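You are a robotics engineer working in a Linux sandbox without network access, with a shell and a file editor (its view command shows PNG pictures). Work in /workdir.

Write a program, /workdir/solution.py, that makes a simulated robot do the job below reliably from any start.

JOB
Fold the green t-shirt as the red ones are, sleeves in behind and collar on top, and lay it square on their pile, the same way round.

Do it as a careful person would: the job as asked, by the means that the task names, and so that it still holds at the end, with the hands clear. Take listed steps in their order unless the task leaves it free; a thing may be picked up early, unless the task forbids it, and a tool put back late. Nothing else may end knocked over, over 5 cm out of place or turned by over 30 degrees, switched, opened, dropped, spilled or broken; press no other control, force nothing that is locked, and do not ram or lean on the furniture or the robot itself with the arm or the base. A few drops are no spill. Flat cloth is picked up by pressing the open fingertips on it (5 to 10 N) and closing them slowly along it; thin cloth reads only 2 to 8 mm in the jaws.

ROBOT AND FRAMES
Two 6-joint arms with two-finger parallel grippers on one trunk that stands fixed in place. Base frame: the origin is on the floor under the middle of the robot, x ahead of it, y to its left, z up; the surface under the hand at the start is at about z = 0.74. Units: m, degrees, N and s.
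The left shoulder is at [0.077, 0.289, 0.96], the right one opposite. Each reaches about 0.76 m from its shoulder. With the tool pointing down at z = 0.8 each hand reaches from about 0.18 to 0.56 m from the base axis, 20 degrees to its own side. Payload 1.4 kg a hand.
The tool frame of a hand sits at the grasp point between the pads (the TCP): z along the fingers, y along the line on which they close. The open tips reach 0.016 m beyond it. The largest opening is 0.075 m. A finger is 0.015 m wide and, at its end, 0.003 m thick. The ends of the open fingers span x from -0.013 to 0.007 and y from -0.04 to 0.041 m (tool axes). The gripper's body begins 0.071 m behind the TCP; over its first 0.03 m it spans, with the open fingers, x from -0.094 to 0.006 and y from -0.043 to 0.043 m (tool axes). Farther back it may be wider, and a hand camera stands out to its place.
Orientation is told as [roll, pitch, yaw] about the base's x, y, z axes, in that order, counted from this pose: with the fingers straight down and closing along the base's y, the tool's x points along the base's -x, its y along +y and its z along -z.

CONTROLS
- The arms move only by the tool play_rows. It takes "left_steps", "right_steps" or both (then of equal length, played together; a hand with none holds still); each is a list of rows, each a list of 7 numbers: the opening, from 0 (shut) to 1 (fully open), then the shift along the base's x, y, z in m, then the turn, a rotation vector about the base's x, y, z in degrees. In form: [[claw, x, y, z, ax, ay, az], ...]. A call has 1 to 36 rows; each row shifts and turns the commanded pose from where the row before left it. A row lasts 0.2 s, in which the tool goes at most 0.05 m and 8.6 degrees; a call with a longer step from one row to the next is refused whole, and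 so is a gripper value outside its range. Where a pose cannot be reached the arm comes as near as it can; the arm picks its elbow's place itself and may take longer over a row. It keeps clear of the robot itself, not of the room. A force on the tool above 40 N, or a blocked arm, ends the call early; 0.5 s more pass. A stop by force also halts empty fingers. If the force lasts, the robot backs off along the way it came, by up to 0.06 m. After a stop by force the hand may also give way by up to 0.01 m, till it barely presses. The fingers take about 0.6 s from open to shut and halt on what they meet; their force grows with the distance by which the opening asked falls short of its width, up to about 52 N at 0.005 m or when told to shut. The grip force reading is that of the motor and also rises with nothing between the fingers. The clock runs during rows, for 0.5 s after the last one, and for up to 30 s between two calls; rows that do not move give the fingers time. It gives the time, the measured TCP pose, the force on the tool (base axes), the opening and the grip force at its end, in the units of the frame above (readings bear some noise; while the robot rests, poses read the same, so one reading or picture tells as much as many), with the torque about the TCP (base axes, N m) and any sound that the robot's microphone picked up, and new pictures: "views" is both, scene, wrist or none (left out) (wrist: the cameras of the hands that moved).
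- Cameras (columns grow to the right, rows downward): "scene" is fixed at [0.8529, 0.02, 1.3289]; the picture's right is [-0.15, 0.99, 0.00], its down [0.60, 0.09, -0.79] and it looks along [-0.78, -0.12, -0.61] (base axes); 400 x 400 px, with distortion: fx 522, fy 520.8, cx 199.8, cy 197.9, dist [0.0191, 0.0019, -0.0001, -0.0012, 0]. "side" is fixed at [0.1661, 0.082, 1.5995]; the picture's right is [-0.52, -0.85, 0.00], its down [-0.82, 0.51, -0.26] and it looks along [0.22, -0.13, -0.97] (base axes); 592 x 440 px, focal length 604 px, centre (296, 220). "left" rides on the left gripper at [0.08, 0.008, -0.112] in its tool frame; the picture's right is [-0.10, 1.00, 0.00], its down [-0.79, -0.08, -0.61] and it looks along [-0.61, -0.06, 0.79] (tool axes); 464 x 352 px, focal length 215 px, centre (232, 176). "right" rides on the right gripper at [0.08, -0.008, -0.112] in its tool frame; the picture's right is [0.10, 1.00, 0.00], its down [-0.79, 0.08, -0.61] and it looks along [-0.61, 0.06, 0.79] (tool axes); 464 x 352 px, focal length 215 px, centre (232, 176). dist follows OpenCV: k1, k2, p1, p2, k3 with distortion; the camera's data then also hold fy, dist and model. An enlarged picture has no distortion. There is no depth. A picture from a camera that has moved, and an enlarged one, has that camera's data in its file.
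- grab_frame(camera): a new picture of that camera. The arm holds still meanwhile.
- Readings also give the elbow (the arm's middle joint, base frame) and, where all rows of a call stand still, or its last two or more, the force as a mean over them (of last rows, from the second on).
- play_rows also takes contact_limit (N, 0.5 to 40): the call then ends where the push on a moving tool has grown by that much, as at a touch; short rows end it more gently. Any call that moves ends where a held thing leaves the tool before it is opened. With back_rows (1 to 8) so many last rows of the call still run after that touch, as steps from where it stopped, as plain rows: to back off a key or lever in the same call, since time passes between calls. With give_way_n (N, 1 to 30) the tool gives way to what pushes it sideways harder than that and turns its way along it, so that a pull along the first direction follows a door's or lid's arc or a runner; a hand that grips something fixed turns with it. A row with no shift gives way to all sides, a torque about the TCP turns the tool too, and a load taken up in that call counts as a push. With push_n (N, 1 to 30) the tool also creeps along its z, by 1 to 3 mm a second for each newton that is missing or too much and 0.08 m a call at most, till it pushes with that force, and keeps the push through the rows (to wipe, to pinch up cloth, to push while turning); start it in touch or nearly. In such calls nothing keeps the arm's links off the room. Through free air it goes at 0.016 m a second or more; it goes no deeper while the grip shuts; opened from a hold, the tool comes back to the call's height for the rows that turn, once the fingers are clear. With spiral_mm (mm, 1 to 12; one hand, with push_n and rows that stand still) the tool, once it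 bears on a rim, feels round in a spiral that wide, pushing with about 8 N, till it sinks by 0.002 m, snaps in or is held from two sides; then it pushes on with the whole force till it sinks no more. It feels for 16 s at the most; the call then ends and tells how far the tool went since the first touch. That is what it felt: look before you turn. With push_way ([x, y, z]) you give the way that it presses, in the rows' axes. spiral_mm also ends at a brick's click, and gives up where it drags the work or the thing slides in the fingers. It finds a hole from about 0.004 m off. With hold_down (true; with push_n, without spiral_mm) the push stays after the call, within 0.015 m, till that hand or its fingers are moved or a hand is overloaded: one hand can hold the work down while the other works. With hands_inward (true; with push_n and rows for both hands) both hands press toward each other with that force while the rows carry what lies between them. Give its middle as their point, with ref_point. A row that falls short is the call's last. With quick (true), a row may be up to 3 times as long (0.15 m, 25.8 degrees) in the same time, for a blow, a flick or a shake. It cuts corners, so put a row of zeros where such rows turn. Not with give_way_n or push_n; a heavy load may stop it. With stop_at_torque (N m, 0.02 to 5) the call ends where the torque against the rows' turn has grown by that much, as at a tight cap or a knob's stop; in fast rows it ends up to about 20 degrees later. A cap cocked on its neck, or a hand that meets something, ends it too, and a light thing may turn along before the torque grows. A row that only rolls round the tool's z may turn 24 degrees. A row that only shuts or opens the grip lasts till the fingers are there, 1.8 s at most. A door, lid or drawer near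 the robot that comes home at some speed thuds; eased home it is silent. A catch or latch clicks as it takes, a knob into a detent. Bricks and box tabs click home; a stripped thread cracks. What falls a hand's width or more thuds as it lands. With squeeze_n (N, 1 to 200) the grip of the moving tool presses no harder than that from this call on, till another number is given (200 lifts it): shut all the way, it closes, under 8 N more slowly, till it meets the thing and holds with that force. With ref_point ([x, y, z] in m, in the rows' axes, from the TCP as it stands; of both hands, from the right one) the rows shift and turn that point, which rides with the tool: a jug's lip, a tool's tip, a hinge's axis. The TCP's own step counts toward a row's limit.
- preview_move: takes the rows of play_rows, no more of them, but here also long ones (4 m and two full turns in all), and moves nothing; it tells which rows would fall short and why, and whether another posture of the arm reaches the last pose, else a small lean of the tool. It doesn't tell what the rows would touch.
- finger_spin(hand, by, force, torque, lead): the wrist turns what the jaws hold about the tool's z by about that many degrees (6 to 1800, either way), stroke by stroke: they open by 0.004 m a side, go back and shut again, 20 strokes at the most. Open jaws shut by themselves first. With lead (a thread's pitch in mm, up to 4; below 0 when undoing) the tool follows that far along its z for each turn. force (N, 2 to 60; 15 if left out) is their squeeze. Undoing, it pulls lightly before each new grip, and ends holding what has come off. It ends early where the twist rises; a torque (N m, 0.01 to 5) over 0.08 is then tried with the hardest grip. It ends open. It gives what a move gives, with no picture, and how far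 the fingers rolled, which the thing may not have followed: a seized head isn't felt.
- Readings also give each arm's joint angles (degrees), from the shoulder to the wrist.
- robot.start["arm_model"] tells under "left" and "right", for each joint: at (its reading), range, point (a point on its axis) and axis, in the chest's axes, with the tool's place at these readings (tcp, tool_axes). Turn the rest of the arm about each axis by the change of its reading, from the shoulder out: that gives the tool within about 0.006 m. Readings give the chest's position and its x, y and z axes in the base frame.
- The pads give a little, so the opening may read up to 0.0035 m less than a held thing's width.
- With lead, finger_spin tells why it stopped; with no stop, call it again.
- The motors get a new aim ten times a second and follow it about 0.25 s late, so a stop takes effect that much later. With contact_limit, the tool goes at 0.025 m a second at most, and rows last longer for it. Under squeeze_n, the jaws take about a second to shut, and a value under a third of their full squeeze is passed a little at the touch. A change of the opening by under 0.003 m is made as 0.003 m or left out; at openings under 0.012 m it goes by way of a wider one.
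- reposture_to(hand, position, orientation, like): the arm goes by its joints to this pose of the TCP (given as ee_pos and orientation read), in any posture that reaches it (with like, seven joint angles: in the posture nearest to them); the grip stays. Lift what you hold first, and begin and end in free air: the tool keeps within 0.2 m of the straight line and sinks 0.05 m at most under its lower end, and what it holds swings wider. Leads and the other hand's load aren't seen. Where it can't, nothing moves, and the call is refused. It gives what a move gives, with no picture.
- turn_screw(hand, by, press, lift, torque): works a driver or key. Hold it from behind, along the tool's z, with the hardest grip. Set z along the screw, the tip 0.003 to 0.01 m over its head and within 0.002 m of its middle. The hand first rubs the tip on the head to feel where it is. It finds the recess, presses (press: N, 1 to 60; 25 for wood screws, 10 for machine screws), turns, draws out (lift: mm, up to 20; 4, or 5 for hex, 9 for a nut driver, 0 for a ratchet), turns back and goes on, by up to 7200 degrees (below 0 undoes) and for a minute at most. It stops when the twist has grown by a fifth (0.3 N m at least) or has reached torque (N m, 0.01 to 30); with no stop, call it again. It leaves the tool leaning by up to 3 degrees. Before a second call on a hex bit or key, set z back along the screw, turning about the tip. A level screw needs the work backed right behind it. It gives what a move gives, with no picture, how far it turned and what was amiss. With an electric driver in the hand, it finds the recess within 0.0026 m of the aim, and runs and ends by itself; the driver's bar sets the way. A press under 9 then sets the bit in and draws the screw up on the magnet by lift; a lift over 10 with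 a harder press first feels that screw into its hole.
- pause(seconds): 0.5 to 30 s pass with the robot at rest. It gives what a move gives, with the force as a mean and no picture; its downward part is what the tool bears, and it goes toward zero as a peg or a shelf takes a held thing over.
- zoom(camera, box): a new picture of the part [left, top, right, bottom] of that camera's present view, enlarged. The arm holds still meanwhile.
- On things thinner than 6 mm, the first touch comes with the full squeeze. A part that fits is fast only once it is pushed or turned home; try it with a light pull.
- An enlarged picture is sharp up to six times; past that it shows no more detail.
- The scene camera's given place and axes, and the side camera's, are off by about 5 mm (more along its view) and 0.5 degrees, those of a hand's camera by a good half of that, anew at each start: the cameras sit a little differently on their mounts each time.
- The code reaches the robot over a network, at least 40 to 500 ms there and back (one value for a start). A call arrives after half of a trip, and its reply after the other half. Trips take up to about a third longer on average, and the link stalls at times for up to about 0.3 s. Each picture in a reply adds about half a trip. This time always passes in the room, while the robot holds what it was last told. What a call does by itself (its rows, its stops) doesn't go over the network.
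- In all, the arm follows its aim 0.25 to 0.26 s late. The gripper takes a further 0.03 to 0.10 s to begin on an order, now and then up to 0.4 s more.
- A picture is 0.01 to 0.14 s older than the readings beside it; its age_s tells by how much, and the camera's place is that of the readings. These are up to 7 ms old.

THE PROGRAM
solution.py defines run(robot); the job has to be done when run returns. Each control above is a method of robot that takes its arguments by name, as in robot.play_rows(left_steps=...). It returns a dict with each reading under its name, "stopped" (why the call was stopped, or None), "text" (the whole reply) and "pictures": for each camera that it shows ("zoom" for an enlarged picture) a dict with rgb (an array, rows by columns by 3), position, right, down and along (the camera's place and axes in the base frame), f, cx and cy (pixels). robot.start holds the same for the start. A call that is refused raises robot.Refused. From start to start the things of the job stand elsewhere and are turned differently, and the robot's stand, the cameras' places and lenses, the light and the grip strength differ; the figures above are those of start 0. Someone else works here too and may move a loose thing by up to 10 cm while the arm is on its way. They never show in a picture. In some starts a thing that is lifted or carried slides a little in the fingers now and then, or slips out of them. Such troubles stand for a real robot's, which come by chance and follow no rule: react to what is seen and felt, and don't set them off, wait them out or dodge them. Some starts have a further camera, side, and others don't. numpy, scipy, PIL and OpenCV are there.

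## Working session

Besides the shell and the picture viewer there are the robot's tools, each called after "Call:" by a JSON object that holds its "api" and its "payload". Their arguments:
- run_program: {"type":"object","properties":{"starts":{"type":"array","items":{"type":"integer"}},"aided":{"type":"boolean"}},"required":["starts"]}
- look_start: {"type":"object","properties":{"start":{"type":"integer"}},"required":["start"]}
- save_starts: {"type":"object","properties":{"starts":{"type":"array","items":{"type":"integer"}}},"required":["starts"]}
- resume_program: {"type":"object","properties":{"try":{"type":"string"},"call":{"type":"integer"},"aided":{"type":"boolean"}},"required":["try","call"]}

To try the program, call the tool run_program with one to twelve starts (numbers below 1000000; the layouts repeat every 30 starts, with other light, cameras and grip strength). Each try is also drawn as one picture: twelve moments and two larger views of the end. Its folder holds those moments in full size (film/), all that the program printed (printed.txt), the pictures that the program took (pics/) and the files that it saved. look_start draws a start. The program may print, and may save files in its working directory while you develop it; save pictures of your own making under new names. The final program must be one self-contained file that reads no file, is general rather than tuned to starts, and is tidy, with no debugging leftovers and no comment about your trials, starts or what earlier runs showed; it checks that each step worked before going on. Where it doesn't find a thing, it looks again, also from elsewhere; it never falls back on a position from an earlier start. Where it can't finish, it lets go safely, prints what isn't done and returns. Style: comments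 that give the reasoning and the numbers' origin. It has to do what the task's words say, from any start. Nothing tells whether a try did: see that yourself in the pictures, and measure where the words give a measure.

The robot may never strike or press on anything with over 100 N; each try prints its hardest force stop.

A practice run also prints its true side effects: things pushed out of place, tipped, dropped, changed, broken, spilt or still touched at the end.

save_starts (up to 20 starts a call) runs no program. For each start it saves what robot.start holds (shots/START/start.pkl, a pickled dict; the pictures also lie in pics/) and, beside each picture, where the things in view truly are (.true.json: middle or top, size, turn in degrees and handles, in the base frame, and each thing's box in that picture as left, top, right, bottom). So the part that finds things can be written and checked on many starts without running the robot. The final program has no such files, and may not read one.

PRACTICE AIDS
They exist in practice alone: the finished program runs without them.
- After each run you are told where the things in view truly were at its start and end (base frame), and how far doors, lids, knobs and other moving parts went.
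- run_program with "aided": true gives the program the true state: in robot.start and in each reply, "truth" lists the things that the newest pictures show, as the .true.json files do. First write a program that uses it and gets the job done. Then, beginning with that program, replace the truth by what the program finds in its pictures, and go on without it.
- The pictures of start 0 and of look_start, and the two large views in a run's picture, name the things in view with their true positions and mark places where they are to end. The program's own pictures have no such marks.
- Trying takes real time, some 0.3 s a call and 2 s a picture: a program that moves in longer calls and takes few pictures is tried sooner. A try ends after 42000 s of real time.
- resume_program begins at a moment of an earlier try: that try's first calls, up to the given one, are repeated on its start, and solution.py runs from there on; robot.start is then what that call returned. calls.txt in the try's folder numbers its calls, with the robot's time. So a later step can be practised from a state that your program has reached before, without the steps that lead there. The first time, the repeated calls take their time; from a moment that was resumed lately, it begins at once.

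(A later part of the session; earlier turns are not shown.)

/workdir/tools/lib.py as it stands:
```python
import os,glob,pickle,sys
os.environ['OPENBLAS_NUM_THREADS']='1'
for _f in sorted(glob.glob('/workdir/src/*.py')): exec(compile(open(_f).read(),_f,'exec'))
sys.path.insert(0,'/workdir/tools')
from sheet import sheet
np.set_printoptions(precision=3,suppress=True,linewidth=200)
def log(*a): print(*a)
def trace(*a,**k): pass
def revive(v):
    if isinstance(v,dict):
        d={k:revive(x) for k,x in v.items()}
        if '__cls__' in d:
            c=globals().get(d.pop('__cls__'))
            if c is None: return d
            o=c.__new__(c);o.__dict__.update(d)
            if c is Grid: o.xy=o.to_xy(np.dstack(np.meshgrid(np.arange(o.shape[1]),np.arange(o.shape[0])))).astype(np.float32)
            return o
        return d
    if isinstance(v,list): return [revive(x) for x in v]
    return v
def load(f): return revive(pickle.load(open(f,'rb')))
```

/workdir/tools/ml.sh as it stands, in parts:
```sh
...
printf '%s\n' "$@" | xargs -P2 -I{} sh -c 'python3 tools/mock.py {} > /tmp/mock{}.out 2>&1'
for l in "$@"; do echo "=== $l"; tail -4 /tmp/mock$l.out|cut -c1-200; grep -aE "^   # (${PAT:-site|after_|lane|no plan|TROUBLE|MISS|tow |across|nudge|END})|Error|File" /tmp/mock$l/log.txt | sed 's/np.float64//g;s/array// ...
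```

View /workdir/v/a.png

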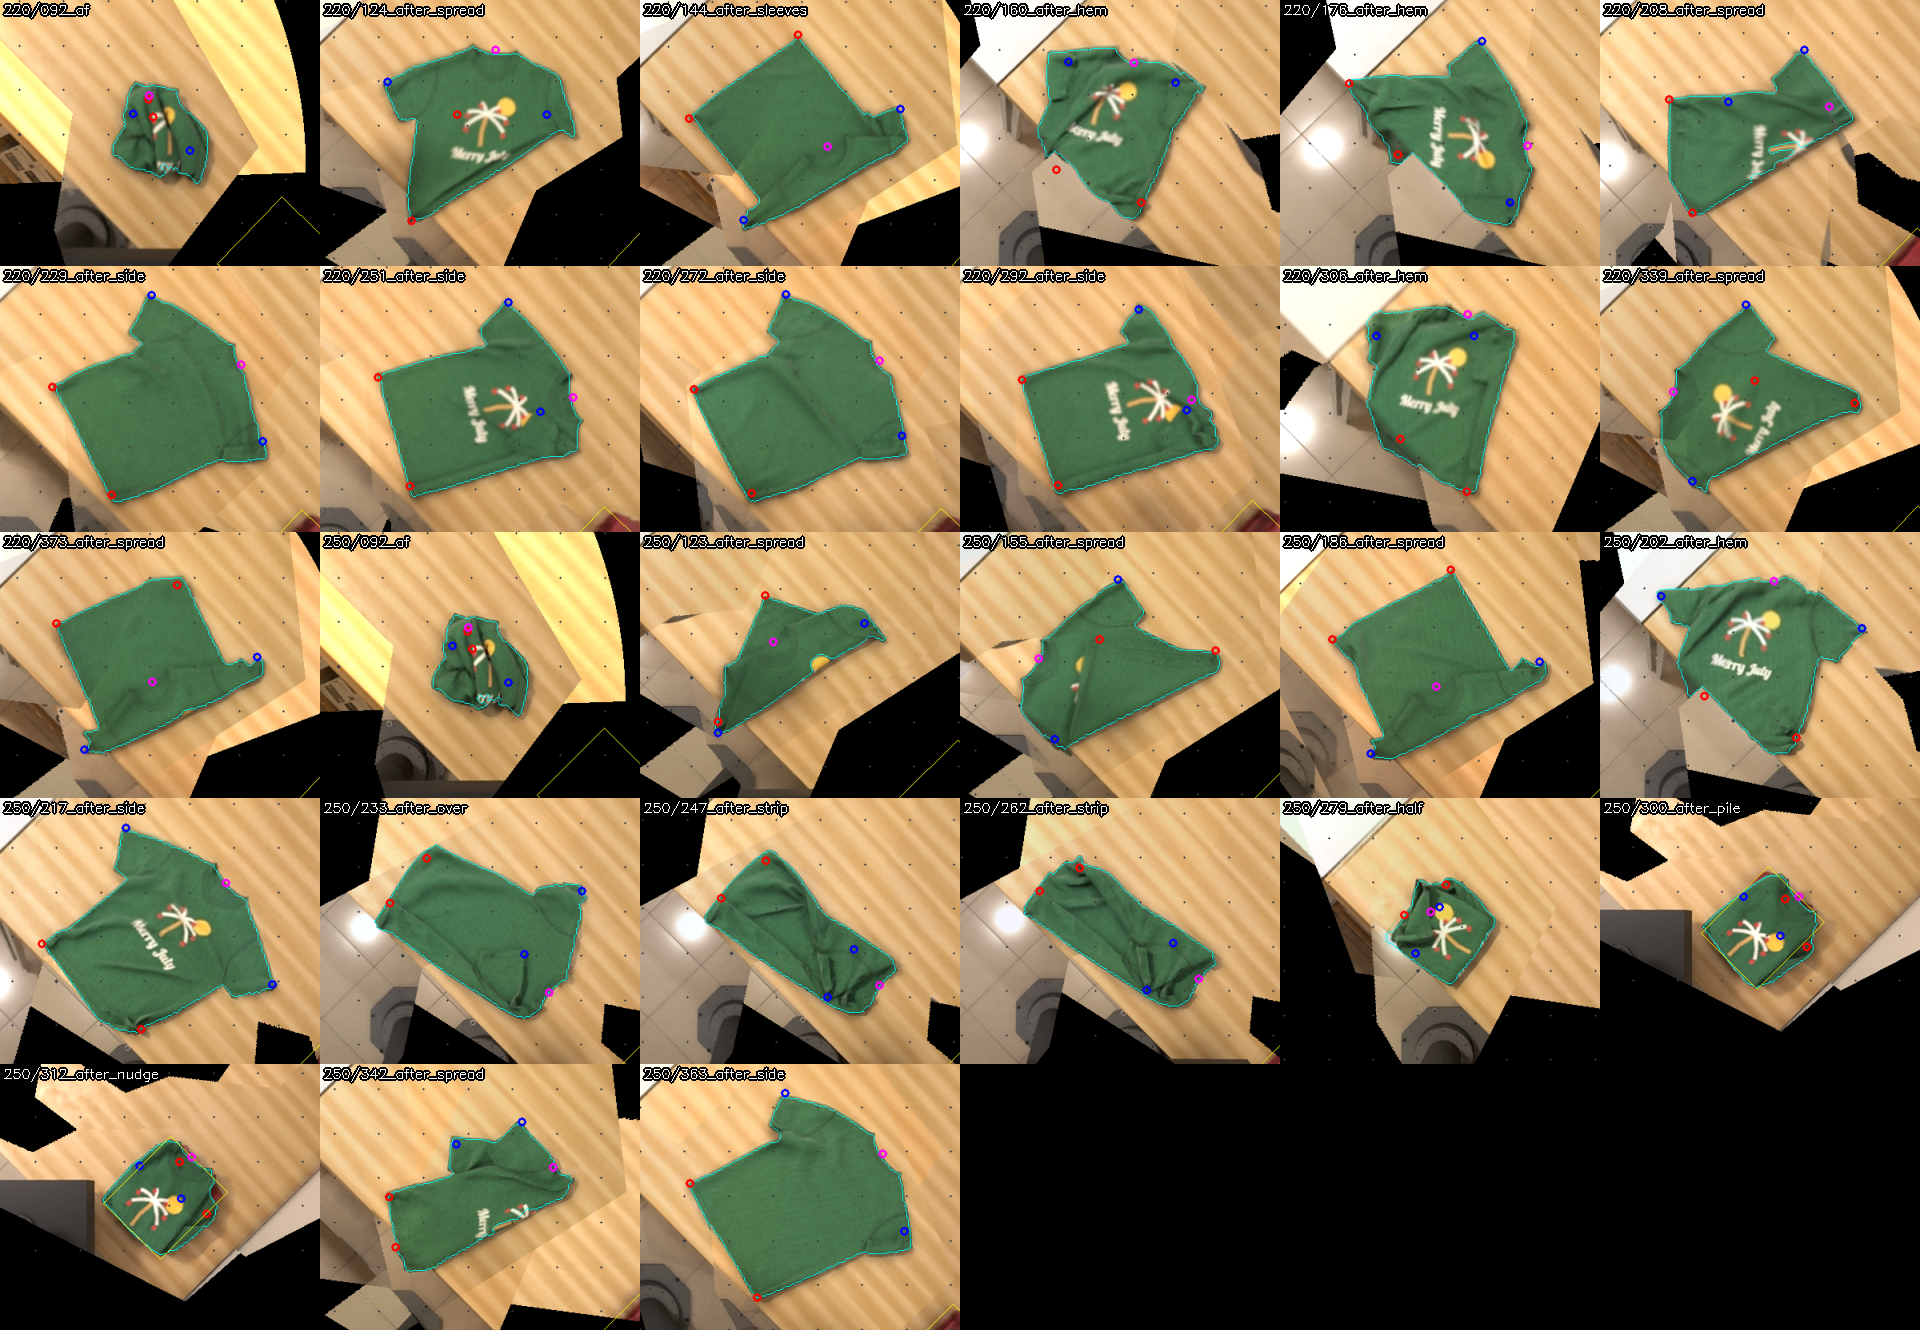

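```bash
cd /workdir; rm -rf old/src_032; cp -r src old/src_032; df -h /workdir | tail -1; tail -12 solution.py
```

```text
/dev/vda        252G   11G   71G  13% /
            log(traceback.format_exc());print('EXC',repr(e)[:80])
    return run
def overdue(job):
    last=job.history[-1] if job.history else ''
    return time.time()-_T0>(7000 if last in ('over','strip','half','across') else 5400) and last not in ('pile','nudge') or time.time()-_T0>8000
_run=run
def run(robot):
    global HOOK
    HOOK=(25,15)[variant(robot)//30%2]
    log('   # HOOK',HOOK)
    _run(robot)
run=guarded(run)
```

Call:
{"api": "run_program", "payload": {"starts": [256,286,346,376,406,436,280,340,370,400,272,267], "aided": true}}

```text
start 256: the program ran to its end; ended at 585 s after 543 calls; force stops 0; side effects: none; picture: runs/032_start256/film.png
truly, at the start (base frame, m): green t-shirt middle [0.461, 0.22, 0.767], its own corners (two of the hem, then the upper outer ends) [[0.394, 0.276, 0.742], [0.424, 0.246, 0.742], [0.533, 0.22, 0.741], [0.382, 0.23, 0.751]], the middle of its top edge [0.393, 0.284, 0.743], 24% lying open
truly, at the end (base frame, m): green t-shirt middle [0.728, -0.101, 0.793], its own corners (two of the hem, then the upper outer ends) [[0.786, 0.002, 0.802], [0.806, -0.053, 0.79], [0.722, -0.057, 0.79], [0.765, -0.134, 0.798]], the middle of its top edge [0.771, -0.018, 0.795], 29% lying open

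start 286: the program ran to its end; ended at 511 s after 473 calls; force stops 0; side effects: none; picture: runs/032_start286/film.png
truly, at the start (base frame, m): green t-shirt middle [0.461, 0.22, 0.767], its own corners (two of the hem, then the upper outer ends) [[0.394, 0.276, 0.742], [0.424, 0.246, 0.742], [0.533, 0.22, 0.741], [0.382, 0.23, 0.751]], the middle of its top edge [0.393, 0.284, 0.743], 24% lying open
truly, at the end (base frame, m): green t-shirt middle [0.403, 0.235, 0.745], its own corners (two of the hem, then the upper outer ends) [[0.634, 0.352, 0.742], [0.43, 0.478, 0.755], [0.337, 0.16, 0.75], [0.528, 0.018, 0.743]], the middle of its top edge [0.274, 0.087, 0.742], 82% lying open
Not done: the green shirt isn't folded and on the pile.

start 346: the program ran to its end; ended at 269 s after 239 calls; force stops 0; side effects: none; picture: runs/032_start346/film.png
truly, at the start (base frame, m): green t-shirt middle [0.461, 0.22, 0.767], its own corners (two of the hem, then the upper outer ends) [[0.394, 0.276, 0.742], [0.424, 0.246, 0.742], [0.533, 0.22, 0.741], [0.382, 0.23, 0.751]], the middle of its top edge [0.393, 0.284, 0.743], 24% lying open
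truly, at the end (base frame, m): green t-shirt middle [0.742, -0.099, 0.793], its own corners (two of the hem, then the upper outer ends) [[0.774, 0.007, 0.788], [0.835, -0.075, 0.795], [0.707, -0.08, 0.788], [0.801, -0.125, 0.795]], the middle of its top edge [0.831, -0.032, 0.785], 29% lying open

start 376: the program ran to its end; ended at 596 s after 415 calls; force stops 0; side effects: none; picture: runs/032_start376/film.png
truly, at the start (base frame, m): green t-shirt middle [0.461, 0.22, 0.767], its own corners (two of the hem, then the upper outer ends) [[0.394, 0.276, 0.742], [0.424, 0.246, 0.742], [0.533, 0.22, 0.741], [0.382, 0.23, 0.751]], the middle of its top edge [0.393, 0.284, 0.743], 24% lying open
truly, at the end (base frame, m): green t-shirt middle [0.41, 0.277, 0.746], its own corners (two of the hem, then the upper outer ends) [[0.323, 0.051, 0.781], [0.558, 0.131, 0.742], [0.523, 0.453, 0.75], [0.53, 0.272, 0.753]], the middle of its top edge [0.354, 0.457, 0.746], 61% lying open
Not done: the green shirt isn't folded and on the pile.

start 406: the program ran to its end; ended at 301 s after 277 calls; force stops 0; side effects: none; picture: runs/032_start406/film.png
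truly, at the start (base frame, m): green t-shirt middle [0.461, 0.22, 0.767], its own corners (two of the hem, then the upper outer ends) [[0.394, 0.276, 0.742], [0.424, 0.246, 0.742], [0.533, 0.22, 0.741], [0.382, 0.23, 0.751]], the middle of its top edge [0.393, 0.284, 0.743], 24% lying open
truly, at the end (base frame, m): green t-shirt middle [0.729, -0.097, 0.793], its own corners (two of the hem, then the upper outer ends) [[0.771, -0.011, 0.788], [0.82, -0.061, 0.791], [0.703, -0.08, 0.789], [0.791, -0.108, 0.796]], the middle of its top edge [0.805, -0.018, 0.788], 28% lying open

start 436: the program ran to its end; ended at 244 s after 235 calls; force stops 0; side effects: none; picture: runs/032_start436/film.png
truly, at the start (base frame, m): green t-shirt middle [0.461, 0.22, 0.767], its own corners (two of the hem, then the upper outer ends) [[0.394, 0.276, 0.742], [0.424, 0.246, 0.742], [0.533, 0.22, 0.741], [0.382, 0.23, 0.751]], the middle of its top edge [0.393, 0.284, 0.743], 24% lying open
truly, at the end (base frame, m): green t-shirt middle [0.724, -0.095, 0.792], its own corners (two of the hem, then the upper outer ends) [[0.757, 0.007, 0.789], [0.856, -0.084, 0.802], [0.697, -0.054, 0.79], [0.79, -0.112, 0.794]], the middle of its top edge [0.795, -0.013, 0.788], 29% lying open

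start 280: the program ran to its end; ended at 519 s after 390 calls; force stops 0; side effects: none; picture: runs/032_start280/film.png
truly, at the start (base frame, m): green t-shirt middle [0.399, -0.321, 0.767], its own corners (two of the hem, then the upper outer ends) [[0.48, -0.29, 0.742], [0.44, -0.301, 0.742], [0.364, -0.383, 0.741], [0.447, -0.256, 0.751]], the middle of its top edge [0.488, -0.292, 0.743], 24% lying open; folded red t-shirt middle [0.126, -0.595, 0.771], turned -134.0 degrees; folded red t-shirt middle [0.136, -0.599, 0.75], turned -136.0 degrees
truly, at the end (base frame, m): green t-shirt middle [0.495, -0.137, 0.741], its own corners (two of the hem, then the upper outer ends) [[0.318, -0.19, 0.757], [0.423, 0.048, 0.631], [0.666, -0.006, 0.742], [0.529, -0.359, 0.756]], the middle of its top edge [0.659, -0.225, 0.745], 74% lying open; folded red t-shirt middle [0.126, -0.595, 0.771], turned -134.0 degrees; folded red t-shirt middle [0.136, -0.599, 0.75], turned -136.0 degrees
Not done: the green shirt isn't folded and on the pile.

start 340: the program ran to its end; ended at 555 s after 401 calls; force stops 0; side effects: none; picture: runs/032_start340/film.png
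truly, at the start (base frame, m): green t-shirt middle [0.399, -0.321, 0.767], its own corners (two of the hem, then the upper outer ends) [[0.48, -0.29, 0.742], [0.44, -0.301, 0.742], [0.364, -0.383, 0.741], [0.447, -0.257, 0.751]], the middle of its top edge [0.488, -0.292, 0.743], 24% lying open; folded red t-shirt middle [0.126, -0.595, 0.771], turned -134.0 degrees; folded red t-shirt middle [0.136, -0.599, 0.75], turned -136.0 degrees
truly, at the end (base frame, m): green t-shirt middle [0.491, -0.265, 0.746], its own corners (two of the hem, then the upper outer ends) [[0.556, -0.016, 0.742], [0.75, -0.264, 0.742], [0.578, -0.484, 0.752], [0.259, -0.134, 0.748]], the middle of its top edge [0.443, -0.278, 0.751], 78% lying open; folded red t-shirt middle [0.126, -0.595, 0.771], turned -134.0 degrees; folded red t-shirt middle [0.136, -0.599, 0.75], turned -136.0 degrees
Not done: the green shirt isn't folded and on the pile.

start 370: the program ran to its end; ended at 556 s after 361 calls; force stops 0; side effects: none; picture: runs/032_start370/film.png
truly, at the start (base frame, m): green t-shirt middle [0.399, -0.321, 0.767], its own corners (two of the hem, then the upper outer ends) [[0.48, -0.29, 0.742], [0.44, -0.301, 0.742], [0.364, -0.383, 0.741], [0.447, -0.256, 0.751]], the middle of its top edge [0.488, -0.292, 0.743], 24% lying open; folded red t-shirt middle [0.126, -0.595, 0.771], turned -134.0 degrees; folded red t-shirt middle [0.136, -0.599, 0.75], turned -136.0 degrees
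truly, at the end (base frame, m): green t-shirt middle [0.52, -0.28, 0.747], its own corners (two of the hem, then the upper outer ends) [[0.531, -0.046, 0.742], [0.272, -0.152, 0.751], [0.582, -0.283, 0.75], [0.747, -0.298, 0.745]], the middle of its top edge [0.57, -0.486, 0.754], 69% lying open; folded red t-shirt middle [0.126, -0.595, 0.771], turned -134.0 degrees; folded red t-shirt middle [0.136, -0.599, 0.75], turned -136.0 degrees
Not done: the green shirt isn't folded and on the pile.

start 400: the program ran to its end; ended at 551 s after 488 calls; force stops 0; side effects: none; picture: runs/032_start400/film.png
truly, at the start (base frame, m): green t-shirt middle [0.399, -0.321, 0.767], its own corners (two of the hem, then the upper outer ends) [[0.48, -0.29, 0.742], [0.44, -0.301, 0.742], [0.364, -0.383, 0.741], [0.447, -0.256, 0.751]], the middle of its top edge [0.488, -0.292, 0.743], 24% lying open; folded red t-shirt middle [0.126, -0.595, 0.771], turned -134.0 degrees; folded red t-shirt middle [0.136, -0.599, 0.75], turned -136.0 degrees
truly, at the end (base frame, m): green t-shirt middle [0.524, -0.129, 0.747], its own corners (two of the hem, then the upper outer ends) [[0.419, 0.027, 0.658], [0.287, -0.174, 0.742], [0.585, -0.347, 0.745], [0.645, -0.04, 0.741]], the middle of its top edge [0.579, -0.185, 0.745], 68% lying open; folded red t-shirt middle [0.126, -0.595, 0.771], turned -134.0 degrees; folded red t-shirt middle [0.136, -0.599, 0.75], turned -136.0 degrees
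Not done: the green shirt isn't folded and on the pile.

start 272: the program ran to its end; ended at 254 s after 234 calls; force stops 0; side effects: none; picture: runs/032_start272/film.png
truly, at the start (base frame, m): green t-shirt middle [0.47, -0.303, 0.767], its own corners (two of the hem, then the upper outer ends) [[0.451, -0.218, 0.742], [0.456, -0.26, 0.742], [0.525, -0.347, 0.741], [0.413, -0.246, 0.751]], the middle of its top edge [0.454, -0.211, 0.743], 24% lying open
truly, at the end (base frame, m): green t-shirt middle [0.495, -0.74, 0.794], its own corners (two of the hem, then the upper outer ends) [[0.602, -0.703, 0.789], [0.599, -0.792, 0.793], [0.485, -0.703, 0.786], [0.501, -0.787, 0.801]], the middle of its top edge [0.6, -0.735, 0.789], 27% lying open; folded red t-shirt middle [0.509, -0.732, 0.771], turned -89.0 degrees

start 267: the program ran to its end; ended at 600 s after 373 calls; force stops 1, the hardest at 40 N; side effects: none; picture: runs/032_start267/film.png
truly, at the start (base frame, m): green t-shirt middle [0.492, -0.352, 0.767], its own corners (two of the hem, then the upper outer ends) [[0.497, -0.265, 0.742], [0.491, -0.306, 0.742], [0.535, -0.409, 0.741], [0.453, -0.282, 0.751]], the middle of its top edge [0.502, -0.258, 0.743], 24% lying open
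truly, at the end (base frame, m): green t-shirt middle [0.451, -0.079, 0.744], its own corners (two of the hem, then the upper outer ends) [[0.295, 0.049, 0.751], [0.553, 0.17, 0.755], [0.708, -0.131, 0.748], [0.232, -0.239, 0.745]], the middle of its top edge [0.492, -0.268, 0.742], 94% lying open
Not done: the green shirt isn't folded and on the pile.
```

```bash
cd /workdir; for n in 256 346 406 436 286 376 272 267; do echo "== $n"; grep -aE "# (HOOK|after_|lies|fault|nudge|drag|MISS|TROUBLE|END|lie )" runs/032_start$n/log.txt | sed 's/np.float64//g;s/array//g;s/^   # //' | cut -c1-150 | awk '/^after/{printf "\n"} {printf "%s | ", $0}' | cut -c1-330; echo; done
```

```text
== 256
HOOK 25 | 
after_start 2 0.0318 | lie 0.32 168 0.032 | 
after_spread 2 0.093 | lie 0.66 176 0.093 | 
after_hem 4 0.1338 | lie 1.1 -14 0.134 | 
after_side 4 0.1277 | lie 0.79 -80 0.128 | 
after_over 2 0.0941 | lie 0.58 -80 0.094 | 
after_side 4 0.12 | lie 0.83 -101 0.12 | 
after_over 2 0.108 | lie 0.86 -81 0.108 | 
after_strip 2 0.0793 | 
after_strip 2 0.074 | 
after_half 2 0.0359 | drag left [0.486 0.33 ] [ 0.093 -0.33 ] -36 | 
after_across 2 0.0348 | 
after_pile 1 0.0356 | lies [ 0.012 -0.   ] 13.8 [0.211 0.18 ] askew 0.039 out 0.008 fill 0.94 chest [-0.031 -0.016] creases 0.0 | fault isn't square on the pile | nudge [-0.093  0.07 ] [-0.02   0.029] expect [0.007 0.014] 2.6 | 
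after_nudge 1 0.0376 | lies [-0.002  0.013] 14.1 [0.209 0.191] askew 0.044 out 0.01 fill 0.95 chest [-0.031 -0.005] creases 1.0 | fault isn't square on the pile | lie 0.32 -34 0.038 | MISS the fingers missed the cloth | 
after_nudge 1 0.0378 | lies [-0.005  0.012] 15.7 [0.211 0.197] askew 0.051 out 0.006 fill 0.91 chest [-0.033  0.003] creases 2.2 | fault isn't square on the pile | lie 0.33 -32 0.038 | TROUBLE the shirt's other end can't be taken | 
after_spread 4 0.0227 | lie 0.23 -89 0.023 | 
after_spread 2 0.0915 | lie 0.63 -55 0.091 | 
after_sleeves 2 0.0981 | lie 0.81 172 0.098 | 
after_hem 4 0.1253 | lie 0.92 -16 0.125 | 
after_side 4 0.1367 | lie 1.16 -84 0.137 | 
after_over 2 0.1071 | lie 0.83 -84 0.107 | MISS the cloth isn't where it was seen | 
after_over 2 0.1045 | lie 0.64 -81 0.104 | MISS the cloth isn't where it was seen | 
after_over 2 0.1075 | lie 0.86 -84 0.108 | 
after_strip 2 0.0809 | 
after_strip 2 0.0752 | 
after_half 2 0.0378 | drag left [0.47  0.287] [ 0.015 -0.162] -25 | 
after_across 2 0.0383 | 
after_pile 1 0.0359 | lies [ 0.016 -0.022] 4.7 [0.205 0.187] askew 0.03 out 0.006 fill 0.94 chest [-0.04  -0.015] creases 0.0 | fault isn't of the pile's size | nudge [-0.091  0.073] [-0.016  0.012] expect [ 0.007 -0.009] -0.0 | 
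after_nudge 1 0.0369 | lies [ 0.01  -0.017] 5.9 [0.207 0.188] askew 0.025 out 0.003 fill 0.95 chest [-0.042 -0.011] creases 0.0 | fault isn't square on the pile | nudge [-0.092  0.074] [-0.012  0.016] expect [ 0.005 -0.006] -0.1 | 
after_nudge 1 0.0377 | lies [ 0.01  -0.011] 7.0 [0.207 0.189] askew 0.027 out 0.004 fill 0.96 chest [-0.044 -0.009] creases 0.0 | fault isn't square on the pile | nudge [-0.092  0.074] [-0.012  0.02 ] expect [0.005 0.001] -0.3 | 
after_nudge 1 0.0384 | lies [ 0.007 -0.001] 5.6 [0.212 0.192] askew 0.019 out 0.008 fill 0.95 chest [-0.047 -0.005] creases 0.0 | fault None | END None | 

== 346
HOOK 15 | 
after_start 2 0.0342 | lie 0.28 168 0.034 | 
after_spread 2 0.0926 | lie 0.63 172 0.093 | 
after_hem 4 0.1305 | lie 0.95 -16 0.13 | 
after_side 2 0.1379 | lie 1.24 -112 0.138 | 
after_over 2 0.1066 | lie 0.86 -77 0.107 | 
after_strip 2 0.0787 | 
after_strip 2 0.0756 | 
after_half 2 0.0351 | drag left [0.495 0.299] [ 0.024 -0.213] -28 | 
after_across 2 0.0349 | 
after_pile 1 0.0387 | lies [ 0.017 -0.013] 0.1 [0.215 0.195] askew 0.018 out 0.005 fill 0.92 chest [-0.035 -0.021] creases 1.6 | fault None | END None | 

== 406
HOOK 15 | 
after_start 2 0.034 | lie 0.28 104 0.034 | 
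after_spread 2 0.0907 | lie 0.64 175 0.091 | drag left [0.581 0.113] [-0.036 -0.061] 0 | 
after_spread 4 0.0863 | lie 0.62 163 0.086 | 
after_hem 4 0.1372 | lie 1.0 -15 0.137 | 
after_side 2 0.1416 | lie 1.11 -104 0.142 | 
after_over 2 0.1116 | lie 0.76 -77 0.112 | 
after_strip 2 0.0805 | 
after_strip 2 0.075 | 
after_half 2 0.037 | lie 0.39 11 0.037 | MISS the cloth isn't where it was seen | 
after_half 2 0.0346 | drag left [0.472 0.306] [ 0.012 -0.181] -28 | 
after_across 2 0.0342 | 
after_pile 1 0.0397 | lies [ 0.018 -0.011] 3.9 [0.222 0.191] askew 0.022 out 0.003 fill 0.94 chest [-0.031 -0.016] creases 0.0 | fault None | nudge [-0.099  0.075] [-0.016  0.008] expect [0.007 0.   ] 0.2 | 
after_nudge 1 0.0402 | lies [ 0.009 -0.001] 5.0 [0.222 0.193] askew 0.015 out 0.003 fill 0.94 chest [-0.035 -0.012] creases 0.0 | fault None | END None | 

== 436
HOOK 25 | 
after_start 2 0.0326 | lie 0.27 168 0.033 | 
after_spread 2 0.0907 | lie 0.65 170 0.091 | 
after_hem 2 0.1336 | lie 1.03 -15 0.134 | 
after_side 4 0.1409 | lie 1.15 -104 0.141 | 
after_over 2 0.1073 | lie 0.87 -77 0.107 | 
after_strip 2 0.0774 | 
after_half 2 0.0362 | drag left [0.486 0.304] [ 0.034 -0.218] -28 | 
after_across 2 0.037 | 
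after_pile 1 0.0393 | lies [ 0.009 -0.004] 8.4 [0.215 0.191] askew 0.025 out 0.009 fill 0.96 chest [-0.038 -0.015] creases 1.1 | fault isn't square on the pile | nudge [-0.096  0.075] [-0.012  0.02 ] expect [0.006 0.006] 1.0 | 
after_nudge 1 0.0394 | lies [0.003 0.002] 4.1 [0.214 0.193] askew 0.018 out 0.007 fill 0.96 chest [-0.038 -0.01 ] creases 0.0 | fault None | END None | 

== 286
HOOK 15 | 
after_start 2 0.0335 | lie 0.3 167 0.033 | 
after_spread 2 0.0927 | lie 0.67 179 0.093 | drag left [0.585 0.118] [-0.039 -0.065] 0 | 
after_spread 4 0.0885 | lie 0.67 164 0.088 | 
after_hem 4 0.1308 | lie 1.01 -13 0.131 | 
after_hem 4 0.1335 | lie 0.94 -13 0.133 | 
after_side 2 0.1377 | lie 1.26 -111 0.138 | 
after_over 4 0.1078 | lie 0.89 -78 0.108 | 
after_strip 2 0.0812 | 
after_strip 2 0.0763 | 
after_half 2 0.0343 | drag left [0.471 0.295] [ 0.013 -0.171] -24 | 
after_across 2 0.0348 | 
after_pile 1 0.0377 | lies [ 0.013 -0.01 ] 3.7 [0.214 0.185] askew 0.02 out 0.006 fill 0.95 chest [-0.036 -0.015] creases 0.0 | fault None | nudge [-0.095  0.072] [-0.012  0.008] expect [ 0.006 -0.001] 0.2 | 
after_nudge 1 0.0369 | lies [ 0.005 -0.004] 6.0 [0.205 0.187] askew 0.024 out 0.004 fill 0.96 chest [-0.034 -0.009] creases 0.1 | fault isn't of the pile's size | nudge [-0.091  0.074] [-0.008  0.016] expect [0.004 0.004] 0.1 | 
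after_nudge 1 0.0372 | lies [-0.001  0.004] 5.0 [0.204 0.189] askew 0.028 out 0.004 fill 0.97 chest [-0.037 -0.006] creases 0.2 | fault isn't of the pile's size | nudge [-0.09   0.075] [-0.004  0.008] expect [-0.001  0.008] 2.0 | 
after_nudge 1 0.0379 | lies [-0.005  0.011] 5.7 [0.204 0.193] askew 0.034 out 0.006 fill 0.96 chest [-0.038 -0.001] creases 0.6 | fault isn't of the pile's size | lie 0.33 -129 0.038 | TROUBLE the shirt's other end can't be taken | 
after_spread 4 0.024 | lie 0.29 -18 0.024 | 
after_spread 4 0.1045 | lie 0.59 -102 0.104 | 
after_spread 2 0.0904 | lie 0.67 -44 0.09 | 
after_sleeves 2 0.1026 | lie 0.77 172 0.103 | 
after_hem 4 0.1341 | lie 1.09 -15 0.134 | 
after_side 2 0.141 | lie 1.31 -102 0.141 | drag left [0.622 0.094] [-0.053 -0.076] 0 | 
after_side 2 0.1345 | lie 1.2 -116 0.134 | END isn't folded and on the pile | 

== 376
HOOK 25 | 
after_start 2 0.0344 | lie 0.27 103 0.034 | 
after_spread 4 0.0922 | lie 0.63 180 0.092 | 
after_hem 4 0.1261 | lie 0.91 -14 0.126 | 
after_side 2 0.1376 | lie 1.05 -85 0.138 | 
after_over 2 0.1035 | lie 0.82 -80 0.103 | 
after_strip 2 0.0799 | 
after_strip 2 0.0769 | 
after_half 2 0.0384 | drag left [0.469 0.293] [ 0.015 -0.168] -24 | 
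after_across 2 0.0415 | 
after_pile 1 0.0386 | lies [ 0.021 -0.003] 7.2 [0.219 0.198] askew 0.033 out 0.005 fill 0.89 chest [-0.04  -0.003] creases 0.4 | fault isn't square on the pile | nudge [-0.098  0.079] [-0.016  0.016] expect [0.014 0.009] 0.8 | 
after_nudge 1 0.0396 | lies [0.004 0.015] 13.0 [0.211 0.205] askew 0.047 out 0.008 fill 0.91 chest [-0.036  0.017] creases 4.9 | fault isn't square on the pile | nudge [-0.094  0.083] [-0.012  0.02 ] expect [0.002 0.024] 5.5 | MISS the fingers missed the cloth | 
after_nudge 1 0.0402 | lies [0.006 0.014] 10.9 [0.209 0.209] askew 0.045 out 0.006 fill 0.92 chest [-0.037  0.016] creases 4.8 | fault isn't square on the pile | nudge [-0.093  0.085] [-0.008  0.016] expect [0.005 0.021] 5.1 | MISS the fingers missed the cloth | 
after_nudge 1 0.0396 | lies [0.006 0.015] 12.5 [0.211 0.207] askew 0.047 out 0.007 fill 0.91 chest [-0.036  0.013] creases 5.0 | fault isn't square on the pile | nudge [-0.093  0.084] [-0.012  0.02 ] expect [0.004 0.024] 5.1 | 
after_nudge 1 0.0417 | lies [-0.013  0.028] 13.8 [0.202 0.219] askew 0.067 out 0.007 fill 0.94 chest [-0.036  0.025] creases 2.6 | fault isn't of the pile's size | lie 0.33 58 0.042 | MISS the fingers missed the cloth | 
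after_nudge 1 0.0422 | lies [-0.02   0.032] 14.2 [0.205 0.22 ] askew 0.072 out 0.006 fill 0.94 chest [-0.037  0.032] creases 2.9 | fault isn't of the pile's size | lie 0.34 -28 0.042 | TROUBLE the shirt's other end can't be taken | 
after_spread 2 0.0258 | lie 0.23 65 0.026 | MISS the fingers missed the cloth | 
after_spread 2 0.0263 | lie 0.22 64 0.026 | 
after_spread 4 0.0683 | lie 0.43 -132 0.068 | 
after_spread 4 0.0794 | lie 0.4 -133 0.079 | END isn't folded and on the pile | 

== 272
HOOK 15 | 
after_start 2 0.0325 | lie 0.28 130 0.032 | 
after_spread 2 0.0987 | lie 0.65 177 0.099 | 
after_hem 4 0.1233 | lie 0.81 -8 0.123 | 
after_side 2 0.1367 | lie 1.04 -82 0.137 | 
after_over 2 0.1128 | lie 0.89 -89 0.113 | 
after_strip 2 0.0736 | 
after_half 2 0.0374 | 
after_pile 1 0.0371 | lies [ 0.003 -0.012] -1.2 [0.207 0.183] askew 0.016 out 0.005 fill 0.98 chest [-0.042 -0.022] creases 0.0 | fault None | END None | 

== 267
HOOK 25 | 
after_start 2 0.0336 | lie 0.27 51 0.034 | 
after_spread 2 0.0977 | lie 0.69 168 0.098 | 
after_hem 2 0.1328 | lie 0.96 -12 0.133 | 
after_side 2 0.1323 | lie 1.12 -97 0.132 | 
after_over 2 0.1089 | lie 0.92 -86 0.109 | 
after_strip 2 0.0787 | MISS the fingers missed the cloth | 
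after_strip 2 0.0783 | 
after_half 2 0.039 | 
after_pile 1 0.0381 | lies [-0.01  -0.007] -0.0 [0.207 0.19 ] askew 0.027 out 0.007 fill 0.97 chest [-0.039 -0.011] creases 0.0 | fault isn't square on the pile | nudge [0.039 0.083] [0.012 0.012] expect [-0.001  0.007] -2.4 | TROUBLE an arm was held up on its way | 
after_nudge 2 0.039 | lies [-0.008 -0.008] -0.3 [0.209 0.192] askew 0.025 out 0.006 fill 0.97 chest [-0.041 -0.011] creases 0.2 | fault isn't square on the pile | lie 0.38 -91 0.039 | 
after_spread 2 0.0464 | lie 0.33 87 0.046 | 
after_spread 2 0.073 | lie 0.42 121 0.073 | 
after_hem 2 0.0912 | lie 0.46 -11 0.091 | 
after_spread 2 0.0828 | lie 0.44 -47 0.083 | 
after_sleeves 2 0.0944 | lie 0.47 -111 0.094 | 
after_hem 2 0.1248 | lie 0.85 -19 0.125 | END isn't folded and on the pile | 
```

```bash
cd /workdir; cat tools/ends.py tools/seq.py; python3 tools/tops.py v/a.png 4 480 $(for n in 256 346 406 436; do ls runs/032_start$n/tr_*after_pile* runs/032_start$n/tr_*after_nudge* 2>/dev/null; done)
```

```text
# usage: ends.py RUN cols width start... : last view on the pile of each try, with the pile's outline
exec(open('/workdir/tools/tops.py').read().split("if __name__")[0])
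ims=[];names=[]
for s in sys.argv[4:]:
    s,_,k=s.partition(':')
    fs=sorted(glob.glob(f'/workdir/runs/{sys.argv[1]}_start{s}/tr_*_after_pile.pkl')+glob.glob(f'/workdir/runs/{sys.argv[1]}_start{s}/tr_*_after_nudge.pkl'))
    if not fs: continue
    f=fs[int(k or -1)];d=load(f);c=d['lines'][0][:4].mean(0);g=Grid(c,(0.15,0.135),0.0006)
    im=mosaic(d['views'],g,d['z']);im=np.clip((im/255.)**0.75*270,0,255).astype(np.uint8)
    for p in d['lines'][0][:4]: cv2.drawMarker(im,tuple(np.round(g.to_px(p)).astype(int).tolist()),(0,255,255),0,12,1)
    ims.append(im);names.append(f.split('start')[1].replace('tr_','').replace('after_','')[:-4])
sheet(ims,'/workdir/v/a.png',int(sys.argv[2]),int(sys.argv[3]),names)
# one line per try: the sequence of looks, troubles and missing plans
import sys,glob,re
for d in sorted(glob.glob(f'/workdir/runs/{sys.argv[1]}_start*'),key=lambda d:int(d.split('start')[-1])):
    o=[];n=0
    for l in open(d+'/log.txt'):
        m=re.match(r'(\d+) \[',l)
        if m:
            n=m[1]
            if 'STOPPED' in l: o.append('STOP@'+n)
            elif '|!!' in l: o.append('!!@'+n)
        m=re.match(r"\s+# (after_\w+|end|TROUBLE.*|MISS.*|no plan|lie \S+)",l)
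        if m: o.append(m[1].replace('after_','').replace('lie ','m')+('@'+n if m[1].startswith('after') else ''))
        if l.startswith('Traceback'): o.append('EXC')
    print(d.split('start')[-1],' '.join(o))
```

View /workdir/v/a.png

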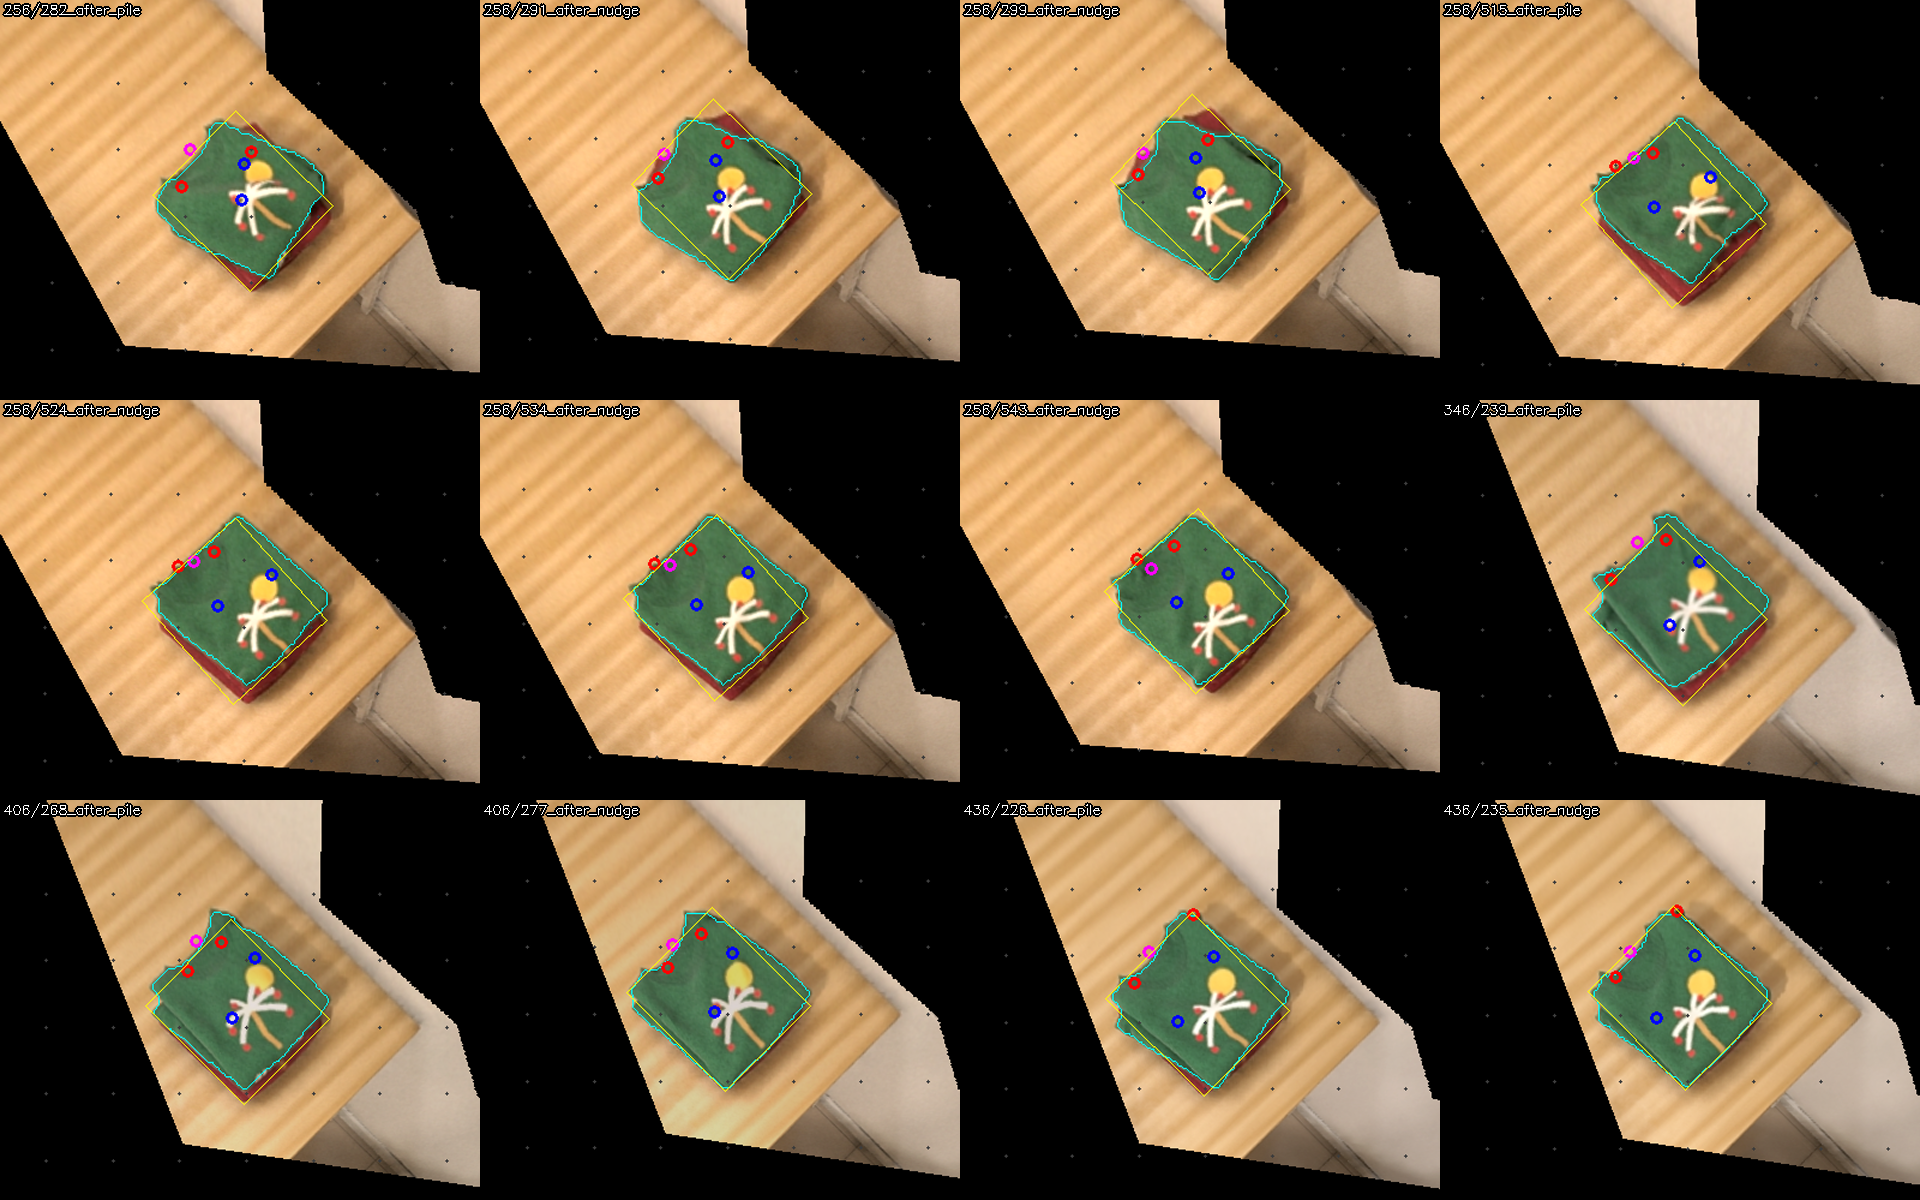

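```bash
cd /workdir; grep -an "" runs/032_start267/log.txt | sed -n '/after_pile/,/after_spread/p' | cut -c1-330 | head -48; python3 tools/seq.py 032 | grep -E "^(280|340|370|400)"
```

```text
347:   # after_pile 1 0.0381
348:   # box [ 0.436 -0.729] -0.0 [0.195 0.19 ] out 0.008 in 0.006 creases 0.0
349:   # lies [-0.01  -0.007] -0.0 [0.207 0.19 ] askew 0.027 out 0.007 fill 0.97 chest [-0.039 -0.011] creases 0.0
350:   # fault isn't square on the pile
351:   # nudge [0.039 0.083] [0.012 0.012] expect [-0.001  0.007] -2.4
352:226 [333.0|3410] play_rows r10:[ 0.468 -0.669  0.893] F[-9.7, 9.9, -3.2] w0.0451 |!! stopped in row 10 (right hand): the arm was blocked; the commanded pose is now the measured one STOPPED
353:   # TROUBLE an arm was held up on its way
354:227 [334.6|3411] play_rows l3:[0.245 0.453 1.046] F[-0.8, -1.4, -3.4] w0.0449 r3:[ 0.47  -0.673  0.908] F[-3.5, 3.0, -0.8] w0.0451
355:228 [336.1|3412] play_rows l3:[0.245 0.453 1.046] F[-1.3, -0.7, -1.3] w0.0449 r3:[ 0.469 -0.672  0.915] F[-13.1, 12.5, -5.4] w0.0451
356:229 [337.2|3413] reposture_to |!! stopped (right hand): the force on the tool passed its limit at 40 N (the readings are from after the stop); the commanded pose is now the measured one STOPPED
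357:   # reset left [-34.7   0.5  -2.2   1.9  -0.2   0.4]
358:230 [339.1|3415] reposture_to
359:   # reset right [-0.1  1.1 -0.7  1.5 -0.5 -0.4]
360:231 [341.3|3416] play_rows r6:[ 0.432 -0.551  1.209] F[-3.5, 0.7, -4.0] w0.0299
361:232 [0.0|3417] grab_frame
362:233 [0.0|3418] grab_frame
363:234 [344.2|3419] play_rows r3:[ 0.453 -0.657  1.142] F[-1.4, 1.0, -0.9] w0.0299
364:235 [0.0|3420] grab_frame
365:236 [0.0|3420] grab_frame
366:   # pile {'centre': array([ 0.452, -0.722]), 'yaw': 0.0, 'size': array([0.208, 0.184])}
367:   # after_nudge 2 0.039
368:   # box [ 0.439 -0.73 ] -0.3 [0.199 0.192] out 0.008 in 0.006 creases 0.2
369:   # lies [-0.008 -0.008] -0.3 [0.209 0.192] askew 0.025 out 0.006 fill 0.97 chest [-0.041 -0.011] creases 0.2
370:   # fault isn't square on the pile
371:   # lie 0.38 -91 0.039
372:237 [347.8|3422] play_rows l5:[0.244 0.454 1.038] F[0.7, 0.5, 0.9] w0.0449 r5:[ 0.494 -0.684  0.893] F[6.5, -6.8, 1.7] w0.0299
373:238 [0.0|3423] grab_frame
374:239 [0.0|3424] grab_frame
375:   # hover {'right': (array([0.006, 0.01 ]), np.float64(0.08133108922612109))} {'right': array([ 0.005, -0.001,  0.001])}
376:240 [353.1|3501] play_rows r15:[ 0.498 -0.685  0.814] F[-8.4, 8.2, 7.4] w0.0044
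377:   T {'own_corners': [[0.545, -0.714, 0.792], [0.541, -0.786, 0.794], [0.379, -0.747, 0.798], [0.458, -0.758, 0.787]], 'neck': [0.538, -0.729, 0.793], 'top_z': 0.827}
378:   # pinched {'right': (array([ 0.518, -0.658,  0.788]), array([ 0.52 , -0.658]), 18, 33.0, 0.0044)}
379:241 [359.5|3606] play_rows r27:[0.523 0.02  1.287] F[-8.0, -5.4, -8.7] w0.0025
380:   T {'own_corners': [[0.543, 0.067, 0.866], [0.483, -0.007, 0.807], [0.607, 0.073, 0.952], [0.621, 0.07, 1.122]], 'neck': [0.595, 0.033, 1.207], 'top_z': 1.28}
381:242 [363.0|3651] play_rows r13:[ 0.32  -0.343  0.857] F[-1.7, 0.4, 0.6] w0.0025
382:   T {'own_corners': [[0.452, -0.07, 0.761], [0.481, -0.069, 0.742], [0.443, -0.123, 0.768], [0.402, -0.275, 0.77]], 'neck': [0.336, -0.347, 0.78], 'top_z': 0.859}
383:243 [365.4|3687] play_rows l7:[0.473 0.156 1.234] F[-2.7, -0.7, -2.3] w0.0299
384:   T {'own_corners': [[0.452, -0.07, 0.761], [0.481, -0.069, 0.742], [0.443, -0.123, 0.768], [0.402, -0.276, 0.769]], 'neck': [0.336, -0.347, 0.78], 'top_z': 0.859}
385:244 [0.0|3693] grab_frame
386:245 [0.0|3704] grab_frame
387:246 [368.5|3731] play_rows l3:[ 0.472 -0.008  1.163] F[-11.4, 1.7, -7.3] w0.0299
388:247 [0.0|3738] grab_frame
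389:248 [0.0|3748] grab_frame
390:   # trail 2 0.0474
391:   # lane [ 0.308 -0.07 ] -2.0 {'left': 0.39, 'right': 0.39}
392:249 [372.3|3786] play_rows l6:[ 0.452 -0.093  0.844] F[-8.2, 12.3, -1.3] w0.0299
393:250 [0.0|3793] grab_frame
394:251 [0.0|3803] grab_frame
280 start@92 m0.27 spread@118 m0.72 no plan spread@145 m0.34 spread@172 m0.46 no plan hem@186 m0.43 no plan no plan no plan spread@213 m0.81 sleeves@232 m0.81 hem@247 m0.53 side@267 m0.78 over@284 m0.5 no plan no plan no plan over@295 m0.5 side@316 m0.52 spread@348 m0.76 no plan no plan no plan spread@359 m0.69 no plan no plan sleeves@375 m0.79
340 start@92 m0.27 spread@118 m0.64 sleeves@132 m0.62 hem@152 m0.48 no plan spread@177 m0.73 side@198 m0.71 over@215 m0.55 no plan hem@234 m0.52 no plan no plan spread@260 m0.94 no plan side@281 m0.99 side@303 m0.86 over@319 m0.74 no plan no plan no plan strip@333 no plan no plan half@350 m0.34 spread@376 m0.27 !!@399
370 start@92 m0.28 TROUBLE the shirt's other end can't be taken !!@107 spread@114 m0.35 TROUBLE the shirt's other end can't be taken !!@129 spread@136 m0.33 spread@168 m0.67 no plan no plan sleeves@184 m0.7 hem@199 m0.57 no plan no plan spread@224 m0.36 spread@250 m0.36 TROUBLE the shirt's other end can't be taken !!@265 spread@272 m0.3 TROUBLE the shirt's other end can't be taken !!@287 spread@294 m0.37 spread@325 m0.36 no plan no plan spread@336 m0.33 !!@359
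400 start@92 m0.3 spread@118 m0.79 no plan no plan no plan spread@129 m0.66 sleeves@143 m0.64 no plan side@163 m0.83 no plan hem@178 m0.84 no plan side@194 m1.08 side@215 m1.02 over@233 m0.62 no plan no plan MISS the cloth isn't where it was seen over@241 m0.7 no plan no plan no plan over@252 m0.61 side@272 m0.82 over@288 m0.68 no plan no plan over@300 m0.59 side@321 m0.86 over@337 m0.75 no plan no plan no plan over@348 m0.66 side@369 m0.73 over@386 m0.72 no plan no plan no plan strip@400 no plan strip@414 no plan no plan no plan no plan no plan no plan no plan no plan m0.47 side@433 m0.44 hem@449 m0.4 no plan spread@475 m0.41 no plan
```

```bash
cd /workdir; python3 tools/tops.py v/a.png 8 240 'runs/032_start280/tr_*after*' 'runs/032_start340/tr_*after*' 'runs/032_start370/tr_*after*' 'runs/032_start400/tr_*after*'
```

```text
(no output)
```

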